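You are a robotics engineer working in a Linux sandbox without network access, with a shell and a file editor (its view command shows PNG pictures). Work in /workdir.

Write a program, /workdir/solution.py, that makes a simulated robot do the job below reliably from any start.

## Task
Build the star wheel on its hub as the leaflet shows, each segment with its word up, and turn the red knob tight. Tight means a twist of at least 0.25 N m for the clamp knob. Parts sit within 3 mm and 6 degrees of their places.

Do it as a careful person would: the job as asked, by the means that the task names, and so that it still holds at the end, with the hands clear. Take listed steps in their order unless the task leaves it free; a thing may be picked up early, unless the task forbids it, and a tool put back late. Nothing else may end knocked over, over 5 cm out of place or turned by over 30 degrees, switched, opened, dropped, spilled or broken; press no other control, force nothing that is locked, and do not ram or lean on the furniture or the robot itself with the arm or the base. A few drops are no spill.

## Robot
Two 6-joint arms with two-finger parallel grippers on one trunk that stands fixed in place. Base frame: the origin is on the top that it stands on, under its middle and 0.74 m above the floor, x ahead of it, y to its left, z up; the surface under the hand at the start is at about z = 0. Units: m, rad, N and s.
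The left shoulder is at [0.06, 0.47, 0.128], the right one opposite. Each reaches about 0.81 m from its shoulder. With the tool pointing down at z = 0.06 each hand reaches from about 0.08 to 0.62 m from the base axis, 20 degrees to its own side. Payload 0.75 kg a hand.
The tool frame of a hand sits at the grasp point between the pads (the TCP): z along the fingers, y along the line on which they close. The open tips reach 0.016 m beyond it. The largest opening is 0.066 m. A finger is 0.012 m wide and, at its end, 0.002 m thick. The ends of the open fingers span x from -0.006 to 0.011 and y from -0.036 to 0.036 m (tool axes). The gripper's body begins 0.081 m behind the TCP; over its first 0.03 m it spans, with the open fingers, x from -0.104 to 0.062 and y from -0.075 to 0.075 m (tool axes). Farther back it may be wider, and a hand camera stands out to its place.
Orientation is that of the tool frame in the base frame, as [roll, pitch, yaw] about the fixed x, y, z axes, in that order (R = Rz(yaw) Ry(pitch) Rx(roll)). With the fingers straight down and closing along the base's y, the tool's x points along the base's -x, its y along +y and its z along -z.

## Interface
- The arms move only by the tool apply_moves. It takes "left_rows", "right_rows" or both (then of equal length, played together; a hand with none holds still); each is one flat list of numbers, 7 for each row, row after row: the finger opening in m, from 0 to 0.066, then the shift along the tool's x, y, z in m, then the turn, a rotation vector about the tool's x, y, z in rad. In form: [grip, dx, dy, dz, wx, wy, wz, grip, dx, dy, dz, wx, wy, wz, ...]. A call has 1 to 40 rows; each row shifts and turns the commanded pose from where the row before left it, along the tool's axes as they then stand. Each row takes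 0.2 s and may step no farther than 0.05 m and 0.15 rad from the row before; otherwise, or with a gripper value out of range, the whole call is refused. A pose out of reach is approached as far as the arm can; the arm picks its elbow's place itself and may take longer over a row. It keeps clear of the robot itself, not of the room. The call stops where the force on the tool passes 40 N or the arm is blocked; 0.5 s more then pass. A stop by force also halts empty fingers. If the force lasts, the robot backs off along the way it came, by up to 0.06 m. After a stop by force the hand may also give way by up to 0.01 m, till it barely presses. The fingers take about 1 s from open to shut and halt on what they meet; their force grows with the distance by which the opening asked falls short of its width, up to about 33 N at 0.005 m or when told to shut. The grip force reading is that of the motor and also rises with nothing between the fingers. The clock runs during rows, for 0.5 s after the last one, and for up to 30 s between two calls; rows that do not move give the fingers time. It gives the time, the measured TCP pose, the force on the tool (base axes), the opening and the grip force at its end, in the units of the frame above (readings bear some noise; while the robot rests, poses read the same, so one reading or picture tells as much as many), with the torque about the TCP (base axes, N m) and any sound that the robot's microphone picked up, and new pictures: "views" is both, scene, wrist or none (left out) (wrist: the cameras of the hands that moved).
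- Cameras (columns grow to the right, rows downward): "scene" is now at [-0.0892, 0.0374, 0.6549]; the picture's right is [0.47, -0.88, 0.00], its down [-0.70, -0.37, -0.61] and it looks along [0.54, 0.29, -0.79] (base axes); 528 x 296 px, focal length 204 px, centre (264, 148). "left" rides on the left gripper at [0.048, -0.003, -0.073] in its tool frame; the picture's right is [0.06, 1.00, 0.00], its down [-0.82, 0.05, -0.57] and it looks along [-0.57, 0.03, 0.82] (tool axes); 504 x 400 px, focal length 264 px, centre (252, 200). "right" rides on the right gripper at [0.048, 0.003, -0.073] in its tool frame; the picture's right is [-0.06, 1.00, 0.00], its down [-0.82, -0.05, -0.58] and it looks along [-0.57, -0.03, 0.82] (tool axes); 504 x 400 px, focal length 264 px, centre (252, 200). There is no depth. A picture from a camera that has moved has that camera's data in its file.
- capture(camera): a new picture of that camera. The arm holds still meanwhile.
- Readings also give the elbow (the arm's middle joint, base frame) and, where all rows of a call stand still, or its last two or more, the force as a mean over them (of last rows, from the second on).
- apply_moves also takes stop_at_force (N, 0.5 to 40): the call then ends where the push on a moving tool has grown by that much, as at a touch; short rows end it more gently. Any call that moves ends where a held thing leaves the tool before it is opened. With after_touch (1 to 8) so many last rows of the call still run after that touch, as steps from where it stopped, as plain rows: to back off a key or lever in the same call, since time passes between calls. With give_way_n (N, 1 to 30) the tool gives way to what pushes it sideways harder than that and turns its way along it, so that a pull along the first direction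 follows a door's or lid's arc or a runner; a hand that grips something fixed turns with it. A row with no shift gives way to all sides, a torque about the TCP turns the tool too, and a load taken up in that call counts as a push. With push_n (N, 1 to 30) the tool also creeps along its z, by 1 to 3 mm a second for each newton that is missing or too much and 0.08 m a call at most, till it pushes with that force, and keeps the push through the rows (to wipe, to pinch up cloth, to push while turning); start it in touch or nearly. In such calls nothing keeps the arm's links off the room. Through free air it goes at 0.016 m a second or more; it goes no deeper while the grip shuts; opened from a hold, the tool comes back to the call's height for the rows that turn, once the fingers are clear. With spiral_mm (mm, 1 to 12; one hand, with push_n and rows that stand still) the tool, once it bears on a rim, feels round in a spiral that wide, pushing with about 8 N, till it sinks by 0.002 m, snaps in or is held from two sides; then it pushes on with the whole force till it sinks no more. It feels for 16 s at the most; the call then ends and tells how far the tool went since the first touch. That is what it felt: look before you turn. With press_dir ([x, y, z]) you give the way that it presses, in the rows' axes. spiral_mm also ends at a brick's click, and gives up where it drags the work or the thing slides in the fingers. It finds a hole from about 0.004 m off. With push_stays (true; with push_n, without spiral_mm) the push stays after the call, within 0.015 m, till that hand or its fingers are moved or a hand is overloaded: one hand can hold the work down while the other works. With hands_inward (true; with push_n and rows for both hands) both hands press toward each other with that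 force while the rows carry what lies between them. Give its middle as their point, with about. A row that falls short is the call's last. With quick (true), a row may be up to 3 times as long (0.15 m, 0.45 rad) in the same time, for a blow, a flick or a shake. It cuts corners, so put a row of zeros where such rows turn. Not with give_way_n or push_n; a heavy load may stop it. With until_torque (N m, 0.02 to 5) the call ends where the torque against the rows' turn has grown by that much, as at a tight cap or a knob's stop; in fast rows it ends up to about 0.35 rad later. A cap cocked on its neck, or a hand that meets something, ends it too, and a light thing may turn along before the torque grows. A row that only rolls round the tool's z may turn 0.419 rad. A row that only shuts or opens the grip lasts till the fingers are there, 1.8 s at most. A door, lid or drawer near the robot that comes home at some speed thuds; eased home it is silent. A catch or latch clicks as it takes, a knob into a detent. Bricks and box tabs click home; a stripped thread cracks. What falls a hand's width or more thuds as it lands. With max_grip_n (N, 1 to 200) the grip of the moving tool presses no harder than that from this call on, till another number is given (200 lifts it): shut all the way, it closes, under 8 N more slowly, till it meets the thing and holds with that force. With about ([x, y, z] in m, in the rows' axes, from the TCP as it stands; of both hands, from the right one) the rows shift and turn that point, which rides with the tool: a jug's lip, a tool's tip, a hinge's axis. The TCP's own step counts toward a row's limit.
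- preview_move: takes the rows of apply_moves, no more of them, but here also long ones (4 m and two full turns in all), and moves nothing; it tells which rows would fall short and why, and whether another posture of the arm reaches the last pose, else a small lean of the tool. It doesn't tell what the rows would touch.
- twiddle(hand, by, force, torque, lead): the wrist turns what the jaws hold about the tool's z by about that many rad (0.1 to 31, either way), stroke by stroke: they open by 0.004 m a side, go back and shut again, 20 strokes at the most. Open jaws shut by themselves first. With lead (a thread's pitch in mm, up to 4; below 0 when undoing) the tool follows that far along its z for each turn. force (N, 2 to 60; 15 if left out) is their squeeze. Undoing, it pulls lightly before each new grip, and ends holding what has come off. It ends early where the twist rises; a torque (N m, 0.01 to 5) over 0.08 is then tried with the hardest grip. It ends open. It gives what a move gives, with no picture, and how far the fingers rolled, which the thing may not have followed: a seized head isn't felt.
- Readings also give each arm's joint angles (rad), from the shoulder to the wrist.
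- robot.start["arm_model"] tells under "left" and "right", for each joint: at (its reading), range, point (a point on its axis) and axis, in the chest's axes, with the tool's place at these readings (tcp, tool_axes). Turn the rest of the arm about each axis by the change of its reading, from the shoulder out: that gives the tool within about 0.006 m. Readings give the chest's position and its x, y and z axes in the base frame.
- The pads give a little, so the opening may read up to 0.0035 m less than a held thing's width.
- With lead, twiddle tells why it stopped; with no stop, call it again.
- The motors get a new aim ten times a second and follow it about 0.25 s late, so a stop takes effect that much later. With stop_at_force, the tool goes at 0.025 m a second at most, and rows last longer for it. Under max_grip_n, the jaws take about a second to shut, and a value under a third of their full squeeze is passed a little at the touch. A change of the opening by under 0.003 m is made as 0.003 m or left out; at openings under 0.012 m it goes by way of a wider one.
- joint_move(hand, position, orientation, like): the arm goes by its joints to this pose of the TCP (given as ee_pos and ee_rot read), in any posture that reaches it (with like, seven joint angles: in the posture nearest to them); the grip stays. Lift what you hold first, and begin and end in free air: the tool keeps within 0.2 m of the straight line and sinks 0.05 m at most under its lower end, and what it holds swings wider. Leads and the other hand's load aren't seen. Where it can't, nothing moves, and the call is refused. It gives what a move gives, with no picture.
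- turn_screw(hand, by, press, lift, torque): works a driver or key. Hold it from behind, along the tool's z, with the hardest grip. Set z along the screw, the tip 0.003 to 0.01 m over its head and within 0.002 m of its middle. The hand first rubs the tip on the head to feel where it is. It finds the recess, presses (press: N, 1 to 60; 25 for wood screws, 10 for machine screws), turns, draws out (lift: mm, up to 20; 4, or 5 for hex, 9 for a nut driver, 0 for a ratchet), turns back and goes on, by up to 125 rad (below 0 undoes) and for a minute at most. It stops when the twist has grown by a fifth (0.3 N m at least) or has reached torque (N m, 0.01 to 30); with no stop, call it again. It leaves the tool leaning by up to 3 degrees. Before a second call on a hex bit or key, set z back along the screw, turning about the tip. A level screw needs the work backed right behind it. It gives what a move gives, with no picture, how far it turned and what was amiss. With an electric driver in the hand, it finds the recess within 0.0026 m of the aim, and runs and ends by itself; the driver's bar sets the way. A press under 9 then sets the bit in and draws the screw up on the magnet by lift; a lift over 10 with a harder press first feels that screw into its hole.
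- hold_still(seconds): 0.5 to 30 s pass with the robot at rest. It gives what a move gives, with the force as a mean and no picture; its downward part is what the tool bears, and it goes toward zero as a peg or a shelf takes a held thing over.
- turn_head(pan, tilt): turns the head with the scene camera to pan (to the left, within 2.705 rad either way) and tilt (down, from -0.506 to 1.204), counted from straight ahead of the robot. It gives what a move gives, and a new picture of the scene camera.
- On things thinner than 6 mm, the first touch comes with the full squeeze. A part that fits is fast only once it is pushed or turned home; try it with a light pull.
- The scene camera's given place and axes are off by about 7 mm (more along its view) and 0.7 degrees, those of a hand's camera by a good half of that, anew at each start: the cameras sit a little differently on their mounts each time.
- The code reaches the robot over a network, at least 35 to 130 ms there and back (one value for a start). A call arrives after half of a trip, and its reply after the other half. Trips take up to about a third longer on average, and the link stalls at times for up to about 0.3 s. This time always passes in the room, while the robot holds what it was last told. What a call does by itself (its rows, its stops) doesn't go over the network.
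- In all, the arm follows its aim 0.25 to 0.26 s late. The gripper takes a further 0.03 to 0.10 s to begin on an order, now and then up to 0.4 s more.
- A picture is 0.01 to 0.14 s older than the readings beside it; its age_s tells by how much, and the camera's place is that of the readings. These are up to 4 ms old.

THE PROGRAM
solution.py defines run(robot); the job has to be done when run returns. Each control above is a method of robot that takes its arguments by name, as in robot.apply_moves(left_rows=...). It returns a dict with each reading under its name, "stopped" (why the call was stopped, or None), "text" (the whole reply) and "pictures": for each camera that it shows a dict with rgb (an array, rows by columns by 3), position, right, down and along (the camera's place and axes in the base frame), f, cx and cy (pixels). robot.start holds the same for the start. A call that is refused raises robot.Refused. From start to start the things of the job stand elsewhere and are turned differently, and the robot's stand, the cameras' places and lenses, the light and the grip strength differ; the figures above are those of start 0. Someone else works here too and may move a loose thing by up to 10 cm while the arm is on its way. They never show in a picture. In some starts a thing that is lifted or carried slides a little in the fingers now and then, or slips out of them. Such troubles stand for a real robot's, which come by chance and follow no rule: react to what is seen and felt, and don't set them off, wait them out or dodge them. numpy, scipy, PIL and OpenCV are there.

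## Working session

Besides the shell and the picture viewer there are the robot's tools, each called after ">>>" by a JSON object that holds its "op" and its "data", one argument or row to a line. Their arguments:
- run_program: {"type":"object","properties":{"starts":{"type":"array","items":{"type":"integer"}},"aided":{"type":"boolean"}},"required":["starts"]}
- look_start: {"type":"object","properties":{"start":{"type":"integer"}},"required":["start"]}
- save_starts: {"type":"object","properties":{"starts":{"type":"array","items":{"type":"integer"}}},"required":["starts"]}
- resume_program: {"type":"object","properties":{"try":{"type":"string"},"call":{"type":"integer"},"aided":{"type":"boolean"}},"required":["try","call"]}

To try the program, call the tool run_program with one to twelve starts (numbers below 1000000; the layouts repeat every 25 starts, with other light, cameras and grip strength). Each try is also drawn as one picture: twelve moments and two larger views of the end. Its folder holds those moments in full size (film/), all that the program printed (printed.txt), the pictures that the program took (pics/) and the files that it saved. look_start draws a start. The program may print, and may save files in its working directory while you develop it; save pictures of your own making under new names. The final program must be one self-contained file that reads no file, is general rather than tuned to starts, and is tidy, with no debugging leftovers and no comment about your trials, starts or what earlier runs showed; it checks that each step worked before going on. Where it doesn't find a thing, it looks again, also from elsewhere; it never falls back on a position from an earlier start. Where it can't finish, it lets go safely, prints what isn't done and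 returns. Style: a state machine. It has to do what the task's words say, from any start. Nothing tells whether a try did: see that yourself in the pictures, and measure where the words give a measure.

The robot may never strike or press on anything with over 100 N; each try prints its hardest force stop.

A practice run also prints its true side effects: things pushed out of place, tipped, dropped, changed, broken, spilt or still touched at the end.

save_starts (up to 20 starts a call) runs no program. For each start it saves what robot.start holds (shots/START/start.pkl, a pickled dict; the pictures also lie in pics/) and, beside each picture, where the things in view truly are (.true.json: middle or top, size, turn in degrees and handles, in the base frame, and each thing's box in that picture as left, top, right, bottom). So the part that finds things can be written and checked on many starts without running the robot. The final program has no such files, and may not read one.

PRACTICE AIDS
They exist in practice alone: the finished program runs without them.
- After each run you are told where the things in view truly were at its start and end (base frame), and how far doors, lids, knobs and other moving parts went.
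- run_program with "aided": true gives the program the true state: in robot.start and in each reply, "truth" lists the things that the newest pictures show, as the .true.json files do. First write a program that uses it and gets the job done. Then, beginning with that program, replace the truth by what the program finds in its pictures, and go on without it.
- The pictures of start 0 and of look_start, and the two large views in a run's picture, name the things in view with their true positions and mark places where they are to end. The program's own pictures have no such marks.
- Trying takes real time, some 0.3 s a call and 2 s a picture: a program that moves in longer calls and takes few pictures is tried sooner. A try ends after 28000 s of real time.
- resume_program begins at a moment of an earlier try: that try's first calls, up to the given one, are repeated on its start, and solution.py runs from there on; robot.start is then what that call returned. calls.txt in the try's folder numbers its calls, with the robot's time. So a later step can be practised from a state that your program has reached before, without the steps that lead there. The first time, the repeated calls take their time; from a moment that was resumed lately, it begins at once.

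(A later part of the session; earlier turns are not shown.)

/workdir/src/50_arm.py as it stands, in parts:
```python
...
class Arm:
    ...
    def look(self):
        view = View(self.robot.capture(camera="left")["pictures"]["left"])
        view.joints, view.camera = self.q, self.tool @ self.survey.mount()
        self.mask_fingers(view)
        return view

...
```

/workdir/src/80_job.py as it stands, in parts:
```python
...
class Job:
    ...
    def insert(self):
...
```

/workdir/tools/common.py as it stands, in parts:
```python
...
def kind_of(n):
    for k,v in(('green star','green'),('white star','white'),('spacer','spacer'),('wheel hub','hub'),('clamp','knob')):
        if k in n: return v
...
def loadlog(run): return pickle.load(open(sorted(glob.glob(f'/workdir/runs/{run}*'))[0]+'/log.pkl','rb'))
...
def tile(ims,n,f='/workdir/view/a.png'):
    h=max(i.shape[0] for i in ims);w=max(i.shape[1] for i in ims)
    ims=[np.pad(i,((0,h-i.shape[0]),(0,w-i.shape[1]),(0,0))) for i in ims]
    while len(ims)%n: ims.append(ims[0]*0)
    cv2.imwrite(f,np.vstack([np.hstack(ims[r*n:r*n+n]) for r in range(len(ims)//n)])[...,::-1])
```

>>> {"op": "run_program", "data": {
  "starts": [16,0,9],
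  "aided": true
}}

```text
start 16: the program ran to its end; ended at 730 s after 567 calls; force stops 0; side effects: none; picture: runs/018_start16/film.png
truly, at the start (base frame, m): star wheel hub middle [0.315, 0.173, 0.046], turned -72.0 degrees; green star segment middle [0.225, 0.426, 0.007], turned 129.0 degrees; spacer block middle [0.509, 0.195, 0.014], turned -112.0 degrees; white star segment middle [0.261, 0.009, 0.006], turned -140.0 degrees; green star segment middle [0.371, 0.396, 0.007], turned -103.0 degrees; spacer block middle [0.424, 0.284, 0.014], turned 13.0 degrees; white star segment middle [0.392, 0.015, 0.006], turned -93.0 degrees; green star segment middle [0.489, 0.401, 0.007], turned -115.0 degrees; spacer block middle [0.195, 0.299, 0.014], turned 5.0 degrees; white star segment middle [0.507, 0.071, 0.006], turned -87.0 degrees; clamp knob middle [0.174, 0.148, 0.018], turned 6.0 degrees; solenoid coil middle [0.396, -0.268, 0.015], turned -90.0 degrees; valve island leaflet middle [0.666, -0.452, 0.133], turned -90.0 degrees; blue valve middle [0.292, -0.268, 0.013], turned -90.0 degrees; fittings block middle [0.432, -0.698, 0.01], turned -90.0 degrees; pressure gauge middle [0.46, -0.733, 0.039], turned -90.0 degrees
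truly, at the end (base frame, m): star wheel hub middle [0.315, 0.176, 0.046], turned -68.0 degrees; white star segment middle [0.277, 0.161, 0.07], turned -68.0 degrees; green star segment middle [0.277, 0.161, 0.029], turned -68.0 degrees; white star segment middle [0.32, 0.217, 0.07], turned 172.0 degrees; green star segment middle [0.32, 0.217, 0.029], turned 173.0 degrees; white star segment middle [0.347, 0.151, 0.07], turned 51.0 degrees; clamp knob middle [0.315, 0.176, 0.094], turned 4.0 degrees; solenoid coil middle [0.396, -0.268, 0.015], turned -90.0 degrees; valve island leaflet middle [0.666, -0.452, 0.133], turned -90.0 degrees; blue valve middle [0.292, -0.268, 0.013], turned -90.0 degrees; fittings block middle [0.432, -0.698, 0.01], turned -90.0 degrees; pressure gauge middle [0.46, -0.733, 0.039], turned -90.0 degrees; solenoid coil middle [0.396, -0.208, 0.015], turned -90.0 degrees; red valve middle [0.292, -0.208, 0.013], turned -90.0 degrees; solenoid coil middle [0.396, -0.148, 0.015], turned -90.0 degrees; green valve middle [0.292, -0.148, 0.013], turned -90.0 degrees
53 cpu=0.2 PICK spacer cost 0.00 fetch False w 0.0262 slide [  0.   1.   0.   4.   1. -24.]
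    enter 0.072 [-0.8  1.3  0.3]
    then 0.0719
[222] t=280 cpu=1.4 INSERT 
    seen (np.float64(0.03654397575871205), 0)
[248] t=282 cpu=0.9 VERIFY 
[250] t=282 cpu=0.0 PICK spacer cost 0.35 fetch False w 0.0659 slide None
PICK: row 18 steps farther than a row can; nothing moved
[250] t=285 cpu=0.0 RECOVER 
[252] t=294 cpu=0.2 PICK spacer cost 0.35 fetch False w 0.0269 slide [  1.   2.   1.  -3.  -6. -49.]
    enter 0.071 [-0.6  1.1  1.4]
    then 0.071
[263] t=317 cpu=1.6 INSERT 
    seen (np.float64(0.03604109962783963), 2)
[283] t=318 cpu=0.6 VERIFY 
[285] t=331 cpu=0.4 PICK white cost 0.00 fetch False w 0.0522 slide [-2.  0.  3.  2. 10. -1.]
    enter 0.0721 [-0.4  0.1  1. ]
    then 0.0722
[297] t=352 cpu=2.1 INSERT 
    seen (np.float64(0.06418930931252), 1)
[315] t=353 cpu=0.3 VERIFY 
[317] t=364 cpu=0.2 PICK white cost 0.00 fetch False w 0.0518 slide [-1. -0.  1.  0.  4.  5.]
    enter 0.0708 [-0.3 -0.4  0.7]
    then 0.0708
[328] t=393 cpu=2.9 INSERT 
    seen (np.float64(0.06385694821372583), 0)
[353] t=394 cpu=0.5 VERIFY 
[355] t=408 cpu=0.3 PICK white cost 0.30 fetch False w 0.0531 slide [-1.  1. -0. -1. -6. -7.]
    enter 0.071 [-1.4 -1.2  1.1]
    then 0.0705
[368] t=443 cpu=4.3 INSERT 
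    seen (np.float64(0.06397922484240536), 2)
[396] t=446 cpu=1.0 VERIFY 
[398] t=459 cpu=0.7 PICK knob cost 0.00 fetch False w 0.04 slide [ -2.  -1.   1. -51.  92.  -2.]
    enter 0.0855 [ 0.3 -3.4  1.4]
    then 0.085
[410] t=483 cpu=3.7 INSERT 
    seen (np.float64(0.08471430111872477), np.float64(0.0))
[432] t=484 cpu=1.7 VERIFY 
    knob True (np.float64(0.08431168124987456), np.float64(0.0))
    stroke 0.08299035657190182 False 0.0646936377653749 [ 0.1 -1.1 24.8]
    stroke 0.08174382438930415 False 0.06282768481797668 [ 1.9 -2.5 21.5]
    stroke 0.08049348926890595 False 0.01668041915244044 [-2.7  2.  24.1]
    stroke 0.07924418855277757 False 0.04937174345772475 [ 0.3 -1.5 22.7]
    stroke 0.07799048144177011 False 0.021452016613088726 [-2.   2.9 20.7]
    stroke 0.07674021420483859 False 0.012007419664348665 [ 0.4  1.5 24.1]
    stroke 0.076 False 0.08788679001063648 [-0.8 -1.2 23.9]
    stroke 0.076 True None [0.2 0.6 1.4]
[434] t=692 cpu=1.9 SCREW 
    twists [0.3  0.39 0.42]
[535] t=720 cpu=0.1 TIGHTEN 
    knob True (np.float64(0.07623525750072883), np.float64(0.3333333333333333))
The star wheel is built and its knob is tight.
[564] t=730 cpu=2.2 FINISH

start 0: the program ran to its end; ended at 426 s after 381 calls; force stops 2, the hardest at 43 N; side effects: none; picture: runs/018_start0/film.png
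truly, at the start (base frame, m): star wheel hub middle [0.367, 0.235, 0.046], turned -53.0 degrees; green star segment middle [0.2, 0.386, 0.007], turned -172.0 degrees; spacer block middle [0.27, 0.095, 0.014], turned 113.0 degrees; white star segment middle [0.241, -0.02, 0.006], turned 11.0 degrees; green star segment middle [0.329, 0.411, 0.007], turned -95.0 degrees; spacer block middle [0.491, 0.273, 0.014], turned 17.0 degrees; white star segment middle [0.379, -0.009, 0.006], turned 100.0 degrees; green star segment middle [0.449, 0.434, 0.007], turned 112.0 degrees; spacer block middle [0.234, 0.19, 0.014], turned -166.0 degrees; white star segment middle [0.503, 0.03, 0.006], turned -89.0 degrees; clamp knob middle [0.498, 0.147, 0.018], turned 88.0 degrees; solenoid coil middle [0.396, -0.268, 0.015], turned -90.0 degrees; valve island leaflet middle [0.666, -0.452, 0.133], turned -90.0 degrees; blue valve middle [0.292, -0.268, 0.013], turned -90.0 degrees; fittings block middle [0.432, -0.698, 0.01], turned -90.0 degrees; pressure gauge middle [0.46, -0.733, 0.039], turned -90.0 degrees
truly, at the end (base frame, m): star wheel hub middle [0.367, 0.235, 0.046], turned -53.0 degrees; green star segment middle [0.199, 0.387, 0.007], turned -171.0 degrees; spacer block middle [0.27, 0.095, 0.014], turned 113.0 degrees; white star segment middle [0.241, -0.02, 0.006], turned 11.0 degrees; green star segment middle [0.334, 0.21, 0.029], turned -53.0 degrees; spacer block middle [0.491, 0.273, 0.014], turned 17.0 degrees; white star segment middle [0.379, -0.009, 0.006], turned 100.0 degrees; green star segment middle [0.362, 0.276, 0.029], turned -172.0 degrees; spacer block middle [0.234, 0.19, 0.014], turned -166.0 degrees; white star segment middle [0.503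, 0.03, 0.006], turned -89.0 degrees; clamp knob middle [0.498, 0.147, 0.018], turned 88.0 degrees; solenoid coil middle [0.396, -0.268, 0.015], turned -90.0 degrees; valve island leaflet middle [0.666, -0.452, 0.133], turned -90.0 degrees; blue valve middle [0.292, -0.268, 0.013], turned -90.0 degrees; fittings block middle [0.432, -0.698, 0.01], turned -90.0 degrees; pressure gauge middle [0.46, -0.733, 0.039], turned -90.0 degrees
w lies on the row's line, as far along as the tool got"]
  note 231 apply_moves ["stopped in row 4 (left hand): the force on the tool changed by as much as was asked; the commanded pose now lies on the row's line, as far along as the tool got"]
  note 245 apply_moves ['stopped in row 1 (left hand): the force on the tool passed its limit at 43 N (the readings are from after the stop); the commanded pose is now the measured one']
  note 257 apply_moves ["stopped in row 3 (left hand): the force on the tool changed by as much as was asked; the commanded pose now lies on the row's line, as far along as the tool got"]
  note 269 apply_moves ["stopped in row 3 (left hand): the force on the tool changed by as much as was asked; the commanded pose now lies on the row's line, as far along as the tool got"]
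  note 280 apply_moves ["stopped in row 3 (left hand): the force on the tool changed by as much as was asked; the commanded pose now lies on the row's line, as far along as the tool got"]
  note 291 apply_moves ["stopped in row 3 (left hand): the force on the tool changed by as much as was asked; the commanded pose now lies on the row's line, as far along as the tool got"]
  note 303 apply_moves ["stopped in row 4 (left hand): the force on the tool changed by as much as was asked; the commanded pose now lies on the row's line, as far along as the tool got"]
  note 315 apply_moves ["stopped in row 4 (left hand): the force on the tool changed by as much as was asked; the commanded pose now lies on the row's line, as far along as the tool got"]
  note 325 apply_moves ["stopped in row 4 (left hand): the force on the tool changed by as much as was asked; the commanded pose now lies on the row's line, as far along as the tool got"]
  note 336 apply_moves ["stopped in row 4 (left hand): the force on the tool changed by as much as was asked; the commanded pose now lies on the row's line, as far along as the tool got"]
  note 348 apply_moves ["stopped in row 4 (left hand): the force on the tool changed by as much as was asked; the commanded pose now lies on the row's line, as far along as the tool got"]
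  note 360 apply_moves ["stopped in row 4 (left hand): the force on the tool changed by as much as was asked; the commanded pose now lies on the row's line, as far along as the tool got"]
  note 372 apply_moves ["stopped in row 4 (left hand): the force on the tool changed by as much as was asked; the commanded pose now lies on the row's line, as far along as the tool got"]

start 9: the program ran to its end; ended at 434 s after 381 calls; force stops 0; side effects: none; picture: runs/018_start9/film.png
truly, at the start (base frame, m): star wheel hub middle [0.356, 0.163, 0.046], turned -81.0 degrees; green star segment middle [0.127, 0.251, 0.007], turned -110.0 degrees; spacer block middle [0.195, 0.068, 0.014], turned -153.0 degrees; white star segment middle [0.295, 0.019, 0.006], turned -93.0 degrees; green star segment middle [0.368, 0.398, 0.007], turned -99.0 degrees; spacer block middle [0.207, 0.438, 0.014], turned 121.0 degrees; white star segment middle [0.383, 0.023, 0.006], turned -93.0 degrees; green star segment middle [0.499, 0.469, 0.007], turned -74.0 degrees; spacer block middle [0.482, 0.299, 0.014], turned 23.0 degrees; white star segment middle [0.493, 0.039, 0.006], turned -60.0 degrees; clamp knob middle [0.496, 0.191, 0.018], turned -135.0 degrees; green valve middle [0.292, -0.147, 0.013], turned -90.0 degrees; solenoid coil middle [0.396, -0.147, 0.015], turned -90.0 degrees; red valve middle [0.292, -0.207, 0.013], turned -90.0 degrees; solenoid coil middle [0.396, -0.207, 0.015], turned -90.0 degrees; blue valve middle [0.292, -0.267, 0.013], turned -90.0 degrees
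truly, at the end (base frame, m): star wheel hub middle [0.355, 0.164, 0.046], turned -81.0 degrees; green star segment middle [0.38, 0.131, 0.029], turned 39.0 degrees; white star segment middle [0.29, 0.02, 0.006], turned -91.0 degrees; green star segment middle [0.369, 0.202, 0.029], turned 159.0 degrees; spacer block middle [0.366, 0.193, 0.05], turned 159.0 degrees; white star segment middle [0.383, 0.023, 0.006], turned -93.0 degrees; green star segment middle [0.314, 0.158, 0.029], turned -82.0 degrees; spacer block middle [0.374, 0.14, 0.05], turned 39.0 degrees; white star segment middle [0.314, 0.157, 0.07], turned -81.0 degrees; clamp knob middle [0.496, 0.191, 0.018], turned -135.0 degrees; blue valve middle [0.292, -0.267, 0.013], turned -90.0 degrees; solenoid coil middle [0.396, -0.267, 0.015], turned -90.0 degrees; fittings block middle [0.432, -0.697, 0.01], turned -90.0 degrees; red valve middle [0.292, -0.207, 0.013], turned -90.0 degrees; solenoid coil middle [0.396, -0.207, 0.015], turned -90.0 degrees; valve island leaflet middle [0.666, -0.452, 0.133], turned -90.0 degrees
] t=240 cpu=0.3 PICK spacer cost 0.00 fetch False w 0.0267 slide [ 1.  1.  3. 11. -1. -1.]
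    enter 0.0718 [ 0.9 -0.7  1.1]
    then 0.0718
[194] t=265 cpu=1.8 INSERT 
    seen (np.float64(0.036041929903375174), 2)
[217] t=267 cpu=0.6 VERIFY 
[219] t=284 cpu=0.2 PICK spacer cost 0.00 fetch False w 0.0264 slide [  0.   1.  -0.   4.  -7. -32.]
    enter 0.0715 [ 0.7 -0.4  0.7]
    then 0.0715
[233] t=314 cpu=1.5 INSERT 
    seen (np.float64(0.036332906943544976), 1)
[261] t=315 cpu=0.7 VERIFY 
[263] t=326 cpu=0.2 PICK spacer cost 0.17 fetch False w 0.0267 slide [ 0. -3.  1. -8.  7. 82.]
    enter 0.0719 [ 0.1 -0.2  1.1]
    then 0.072
[274] t=352 cpu=1.7 INSERT 
    seen (np.float64(0.0366302067269236), 0)
[298] t=353 cpu=0.6 VERIFY 
[300] t=364 cpu=0.2 PICK white cost 0.00 fetch False w 0.018 slide [ 0. -0.  0.  0.  0.  0.]
PICK: lifting was stopped
[310] t=369 cpu=0.0 RECOVER 
[314] t=369 cpu=0.0 SEARCH K H W W
SEARCH: row 1 steps farther than a row can; nothing moved
[314] t=372 cpu=0.0 RECOVER 
[316] t=372 cpu=0.0 SEARCH K H W W
SEARCH: row 1 steps farther than a row can; nothing moved
[316] t=375 cpu=0.0 RECOVER 
[318] t=375 cpu=0.0 SEARCH K H W W
SEARCH: row 1 steps farther than a row can; nothing moved
[318] t=377 cpu=0.0 RECOVER 
[320] t=377 cpu=0.0 SEARCH K H W W
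SEARCH: row 1 steps farther than a row can; nothing moved
[320] t=380 cpu=0.0 RECOVER 
[322] t=380 cpu=0.0 SEARCH K H W W
SEARCH: row 1 steps farther than a row can; nothing moved
[322] t=383 cpu=0.0 RECOVER 
[324] t=383 cpu=0.0 SEARCH K H W W
SEARCH: row 1 steps farther than a row can; nothing moved
[324] t=385 cpu=0.0 RECOVER 
[326] t=385 cpu=0.0 SEARCH K H W W
SEARCH: row 1 steps farther than a row can; nothing moved
[326] t=388 cpu=0.0 RECOVER 
[328] t=388 cpu=0.0 SEARCH K H W W
SEARCH: row 1 steps farther than a row can; nothing moved
[328] t=390 cpu=0.0 RECOVER 
The white segment is no longer where it was.
[330] t=394 cpu=0.3 PICK white cost 0.00 fetch False w 0.066 slide None
[333] t=404 cpu=0.5 PICK white cost 0.57 fetch False w 0.0513 slide [-1.  1. -1. -7. 21. -9.]
    enter 0.0719 [ 0.1 -0.7  1. ]
    then 0.0717
[344] t=429 cpu=1.3 INSERT 
    seen (np.float64(0.06422741165703783), 1)
[368] t=430 cpu=0.3 VERIFY 
Not done: 2 x white segment not on the hub.
Not done: 1 x knob not on the hub.
Not done: the knob isn't tight.
[370] t=434 cpu=0.0 GIVE_UP 
  note 309 apply_moves ['stopped in row 6 (left hand): the held thing left the tool; the commanded pose is now the measured one']
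```

```bash
cd /workdir && grep -v "note" runs/018_start0/printed.txt | cut -c1-220 | head -60; python3 - <<'E'
import sys;sys.path.insert(0,'tools')
from common import *
L=loadlog('018_start9')
for i in range(300,316):
    n,kw,r=L[i];print(i,n,r.get('clock'),r.get('left_ee_pos'),r.get('left_width'),r.get('left_force'),r['stopped'],[(t['centre'],t['yaw'],t['tilt']) for t in r.get('truth',[]) if kind_of(t['name'])=='white'])
print(L[309][2]['text'])
E
```

```text
[1] t=3 cpu=0.1 PREPARE 
[5] t=4 cpu=0.2 SEARCH s g g s s g k w h w w
[7] t=7 cpu=0.3 INSPECT s G g s s g k w h w w
[9] t=10 cpu=0.3 INSPECT s G g s s G k w h w w
[11] t=15 cpu=0.4 INSPECT s G G s s G k w h w w
[13] t=22 cpu=0.4 INSPECT s G G s G k w h w w
[17] t=28 cpu=0.5 INSPECT S G G s G k w H w w
[19] t=32 cpu=0.2 INSPECT S G G S G k w H w w
[21] t=36 cpu=0.1 INSPECT S G G S G K w H w w
[23] t=42 cpu=0.9 INSPECT S G G S G K W H W W
[25] t=48 cpu=0.1 SEARCH S G G S G K W H W W s
[28] t=48 cpu=0.8 INSPECT S G G S G K W H W W
INSPECT: row 8 steps farther than a row can; nothing moved
[28] t=52 cpu=0.0 RECOVER 
[30] t=53 cpu=0.1 SEARCH S G G S G K W H W W s
[32] t=62 cpu=0.6 INSPECT S G G S G K W H W W
[36] t=62 cpu=0.0 SEARCH S G G S G K W H W W
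SEARCH: row 1 steps farther than a row can; nothing moved
[36] t=65 cpu=0.0 RECOVER 
[38] t=65 cpu=0.1 SEARCH S G G S G K W H W W
SEARCH: row 1 steps farther than a row can; nothing moved
[38] t=67 cpu=0.0 RECOVER 
[40] t=67 cpu=0.0 SEARCH S G G S G K W H W W
SEARCH: row 1 steps farther than a row can; nothing moved
[40] t=70 cpu=0.0 RECOVER 
[42] t=70 cpu=0.0 SEARCH S G G S G K W H W W
SEARCH: row 1 steps farther than a row can; nothing moved
[42] t=72 cpu=0.0 RECOVER 
[44] t=72 cpu=0.0 SEARCH S G G S G K W H W W
SEARCH: row 1 steps farther than a row can; nothing moved
[44] t=75 cpu=0.0 RECOVER 
[46] t=90 cpu=0.6 CALIBRATE [0.4 0.3 0.6] [ -0.   3.  -8. -18.  15.   7.   0.   3.   1.  26.  28.   0.  -2.   3.  -0.  -2.  -4.  -3.] doubt 0.006
[54] t=103 cpu=0.2 PICK green cost 0.00 fetch False w 0.0349 slide [-2. -0.  2. -1. -7.  3.]
    enter 0.0724 [ 0.7 -0.3  0.6]
    then 0.0725
[65] t=131 cpu=0.3 INSERT 
    seen (np.float64(0.02199309386775289), 0)
[90] t=132 cpu=0.4 VERIFY 
[92] t=143 cpu=0.3 PICK green cost 0.00 fetch False w 0.0349 slide [-2. -0.  1. -1.  9.  3.]
    enter 0.0718 [-0.3 -0.8  1.8]
    then 0.0719
[103] t=170 cpu=0.7 INSERT 
    seen (np.float64(0.02190688421861413), 1)
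[129] t=171 cpu=0.4 VERIFY 
[131] t=182 cpu=0.2 PICK green cost 1.15 fetch False w 0.0497 slide None
PICK: the fingers met something on their way down
[140] t=187 cpu=0.0 RECOVER 
[143] t=196 cpu=0.2 PICK green cost 1.15 fetch False w 0.0493 slide None
PICK: the fingers met something on their way down
[153] t=200 cpu=0.0 RECOVER 
[156] t=209 cpu=0.2 PICK green cost 1.15 fetch False w 0.0494 slide None
PICK: the fingers met something on their way down
[167] t=214 cpu=0.0 RECOVER 
[170] t=222 cpu=0.2 PICK green cost 1.15 fetch False w 0.0496 slide None
PICK: the fingers met something on their way down
[179] t=226 cpu=0.0 RECOVER 
[182] t=233 cpu=0.3 PICK green cost 1.15 fetch False w 0.0496 slide None
PICK: the fingers met something on their way down
[190] t=238 cpu=0.0 RECOVER 
[193] t=251 cpu=0.2 PICK green cost 1.15 fetch False w 0.0491 slide None
300 apply_moves 355.3 [0.3159, 0.0202, 0.1136] 0.0656 [-2.5, 4.6, -1.4] None [([0.295, 0.019, 0.006], -93.0, 0), ([0.383, 0.023, 0.006], -93.0, 0), ([0.493, 0.039, 0.006], -60.0, 0)]
301 capture None None None None None [([0.295, 0.019, 0.006], -93.0, 0), ([0.383, 0.023, 0.006], -93.0, 0), ([0.493, 0.039, 0.006], -60.0, 0)]
302 capture None None None None None [([0.295, 0.019, 0.006], -93.0, 0), ([0.383, 0.023, 0.006], -93.0, 0), ([0.493, 0.039, 0.006], -60.0, 0)]
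303 apply_moves 356.7 [0.2873, 0.0249, 0.0557] 0.0656 [3.0, -4.9, -0.5] None [([0.295, 0.019, 0.006], -93.0, 0), ([0.383, 0.023, 0.006], -93.0, 0), ([0.493, 0.039, 0.006], -60.0, 0)]
304 apply_moves 358.0 [0.2872, 0.0249, 0.0343] 0.0656 [-0.1, -0.1, 1.9] None [([0.295, 0.019, 0.006], -93.0, 0), ([0.383, 0.023, 0.006], -93.0, 0), ([0.493, 0.039, 0.006], -60.0, 0)]
305 capture None None None None None [([0.295, 0.019, 0.006], -93.0, 0), ([0.383, 0.023, 0.006], -93.0, 0), ([0.493, 0.039, 0.006], -60.0, 0)]
306 apply_moves 359.0 [0.2853, 0.0243, 0.0312] 0.0656 [-0.2, 0.1, 1.3] None [([0.295, 0.019, 0.006], -93.0, 0), ([0.383, 0.023, 0.006], -93.0, 0), ([0.493, 0.039, 0.006], -60.0, 0)]
307 apply_moves 360.2 [0.2853, 0.0239, 0.0197] 0.0656 [0.7, -1.3, 0.3] None [([0.295, 0.019, 0.006], -93.0, 0), ([0.383, 0.023, 0.006], -93.0, 0), ([0.493, 0.039, 0.006], -60.0, 0)]
308 apply_moves 361.8 [0.2849, 0.0246, 0.0187] 0.0513 [1.3, -0.8, 4.7] None [([0.296, 0.019, 0.006], -93.0, 0), ([0.383, 0.023, 0.006], -93.0, 0), ([0.493, 0.039, 0.006], -60.0, 0)]
309 apply_moves 363.6 [0.2846, 0.0259, 0.0656] 0.018 [-0.5, 0.7, -1.3] stopped in row 6 (left hand): the held thing left the tool; the commanded pose is now the measured one [([0.29, 0.02, 0.006], -91.0, 0), ([0.383, 0.023, 0.006], -93.0, 0), ([0.493, 0.039, 0.006], -60.0, 0)]
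310 hold_still 365.2 [0.2846, 0.026, 0.0661] 0.0 [-0.6, 0.4, 0.6] None [([0.29, 0.02, 0.006], -91.0, 0), ([0.383, 0.023, 0.006], -93.0, 0), ([0.493, 0.039, 0.006], -60.0, 0)]
311 apply_moves 366.1 [0.2837, 0.0259, 0.0663] 0.0 [2.2, -5.3, -0.4] None [([0.29, 0.02, 0.006], -91.0, 0), ([0.383, 0.023, 0.006], -93.0, 0), ([0.493, 0.039, 0.006], -60.0, 0)]
312 apply_moves 367.3 [0.2836, 0.026, 0.0664] 0.0299 [1.3, -3.7, -0.1] None [([0.29, 0.02, 0.006], -91.0, 0), ([0.383, 0.023, 0.006], -93.0, 0), ([0.493, 0.039, 0.006], -60.0, 0)]
313 apply_moves 369.4 [0.2821, 0.029, 0.1437] 0.0299 [0.4, 0.3, -2.3] None [([0.29, 0.02, 0.006], -91.0, 0), ([0.383, 0.023, 0.006], -93.0, 0), ([0.493, 0.039, 0.006], -60.0, 0)]
314 hold_still 371.2 [0.2821, 0.0288, 0.1445] 0.0299 [0.4, 0.3, -1.6] None [([0.29, 0.02, 0.006], -91.0, 0), ([0.383, 0.023, 0.006], -93.0, 0), ([0.493, 0.039, 0.006], -60.0, 0)]
315 apply_moves 372.0 [0.281, 0.0283, 0.145] 0.0299 [1.6, -2.9, 0.8] None [([0.29, 0.02, 0.006], -91.0, 0), ([0.383, 0.023, 0.006], -93.0, 0), ([0.493, 0.039, 0.006], -60.0, 0)]
clock: 363.6
left_ee_pos: [0.2846, 0.0259, 0.0656]
left_ee_rot: [3.077, 0.009, 3.016]
left_force: [-0.5, 0.7, -1.3]
left_ft_torque: [-0.03, 0.0, -0.03]
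left_width: 0.018
left_grip_force: 0.0
left_joint angles: [1.119, 0.595, 0.0, 1.239, -0.042, 1.358, 1.004]
left_elbow: [0.1549, 0.274, 0.343]
right_ee_pos: [0.2992, -0.47, 0.2458]
right_ee_rot: [-3.14, -0.016, -3.142]
right_force: [0.5, -0.1, -0.4]
right_ft_torque: [0.0, -0.03, -0.05]
right_width: 0.066
right_grip_force: 0.1
right_joint angles: [0.002, -0.384, 0.0, 1.899, -0.002, 1.644, 0.0]
right_elbow: [0.003, -0.4698, 0.4279]
left joints allow a turn about the tool's z of: [4.014, -1.92]
chest position: [0.0, 0.0, 0.128]
chest axes: [[1.0, 0.0, 0.0], [0.0, 1.0, 0.0], [0.0, 0.0, 1.0]]
head pan, tilt: [0.497, 0.922]
stopped in row 6 (left hand): the held thing left the tool; the commanded pose is now the measured one
```

View /workdir/runs/018_start16/film.png

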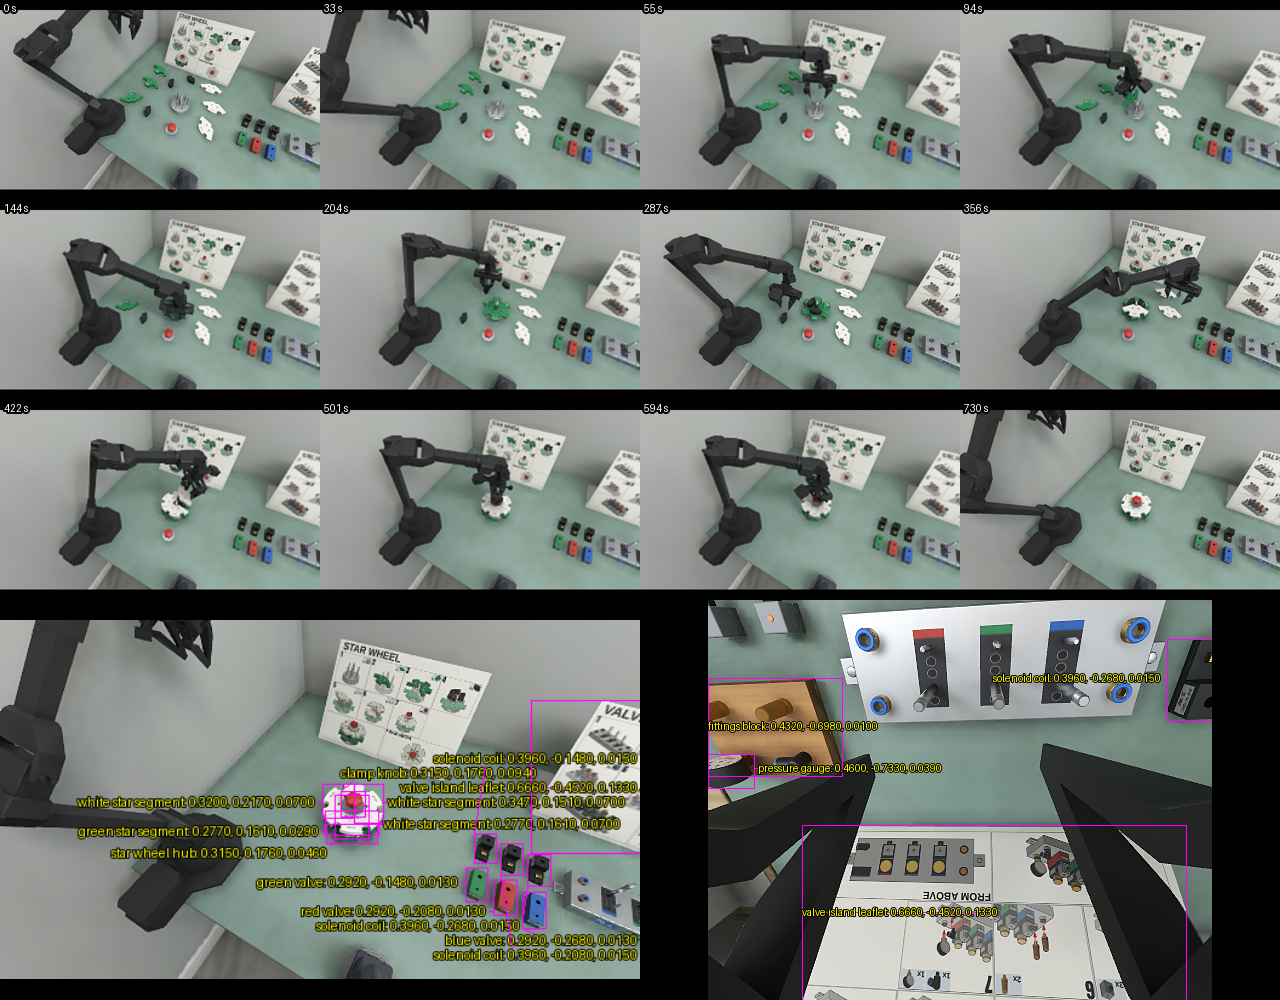

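```bash
cd /workdir && python3 - <<'E'
import sys;sys.path.insert(0,'tools')
from common import *
L=loadlog('018_start0')
ims=[]
for i in (5,14,16,27,33,35,132,136):
    n,kw,r=L[i]
    if 'pictures' not in r or not r['pictures']: print('no pic',i,n);continue
    p=list(r['pictures'].values())[0];im=p['rgb'][:400,:504].copy();cv2.putText(im,f'{i}',(5,18),0,.55,(255,0,255),2);ims.append(im)
tile(ims,3)
for i in range(131,143):
    n,kw,r=L[i];print(i,n,r.get('clock'),r.get('left_ee_pos'),r.get('left_ee_rot'),r.get('left_joint angles'),r.get('left_width'),r.get('left_force'),r['stopped'],[(t['centre'],t['yaw'],t['tilt']) for t in r.get('truth',[]) if kind_of(t['name'])=='green' and t['centre'][0]<.25])
E
```

```text
no pic 5 apply_moves
131 apply_moves 175.9 [0.2319, 0.338, 0.0994] [-2.941, -0.323, 1.715] [0.707, -0.103, 0.0, 2.189, -0.056, 1.431, -0.668] 0.0497 [1.8, -1.2, -0.2] None [([0.2, 0.386, 0.007], -172.0, 0)]
132 capture None None None None None None None [([0.2, 0.386, 0.007], -172.0, 0)]
133 capture None None None None None None None [([0.2, 0.386, 0.007], -172.0, 0)]
134 apply_moves 177.0 [0.2015, 0.3941, 0.0598] [-2.943, -0.319, 1.716] [0.606, -0.208, 0.0, 2.456, -0.096, 1.258, -0.744] 0.0497 [1.4, -0.2, 1.1] None [([0.2, 0.386, 0.007], -172.0, 0)]
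135 apply_moves 178.4 [0.1986, 0.3969, 0.0291] [-2.93, -0.335, 1.71] [0.606, -0.113, 0.0, 2.505, -0.105, 1.136, -0.73] 0.0497 [0.7, -0.2, 1.7] None [([0.2, 0.386, 0.007], -172.0, 0)]
136 capture None None None None None None None [([0.2, 0.386, 0.007], -172.0, 0)]
137 apply_moves 179.6 [0.1979, 0.3954, 0.0279] [-2.938, -0.337, 1.719] [0.614, -0.11, 0.0, 2.505, -0.105, 1.131, -0.71] 0.0497 [0.3, 0.8, -0.2] None [([0.2, 0.386, 0.007], -172.0, 0)]
138 apply_moves 180.6 [0.1991, 0.3954, 0.0293] [-2.939, -0.337, 1.714] [0.614, -0.113, 0.0, 2.503, -0.108, 1.134, -0.714] 0.0497 [1.4, -0.6, -2.2] None [([0.2, 0.386, 0.007], -172.0, 0)]
139 apply_moves 182.4 [0.1995, 0.3963, 0.0198] [-2.936, -0.338, 1.714] [0.609, -0.08, 0.0, 2.512, -0.11, 1.094, -0.714] 0.0497 [0.2, -1.9, 2.6] stopped in row 4 (left hand): the force on the tool changed by as much as was asked; the commanded pose now lies on the row's line, as far along as the tool got [([0.2, 0.386, 0.007], -172.0, 0)]
140 hold_still 184.0 [0.1989, 0.397, 0.0204] [-2.934, -0.34, 1.714] [0.609, -0.08, 0.0, 2.512, -0.11, 1.1, -0.714] 0.0497 [0.4, -1.4, -0.1] None [([0.2, 0.386, 0.007], -172.0, 0)]
141 apply_moves 184.7 [0.1961, 0.3976, 0.0208] [-2.929, -0.34, 1.717] [0.609, -0.089, 0.0, 2.519, -0.105, 1.103, -0.714] 0.0497 [0.9, -1.0, -1.0] None [([0.2, 0.386, 0.007], -172.0, 0)]
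142 apply_moves 187.3 [0.1913, 0.397, 0.1355] [-2.917, -0.335, 1.714] [0.614, -0.37, 0.0, 2.316, -0.08, 1.59, -0.761] 0.0497 [0.0, -0.1, -1.2] None [([0.199, 0.387, 0.007], -171.0, 0)]
```

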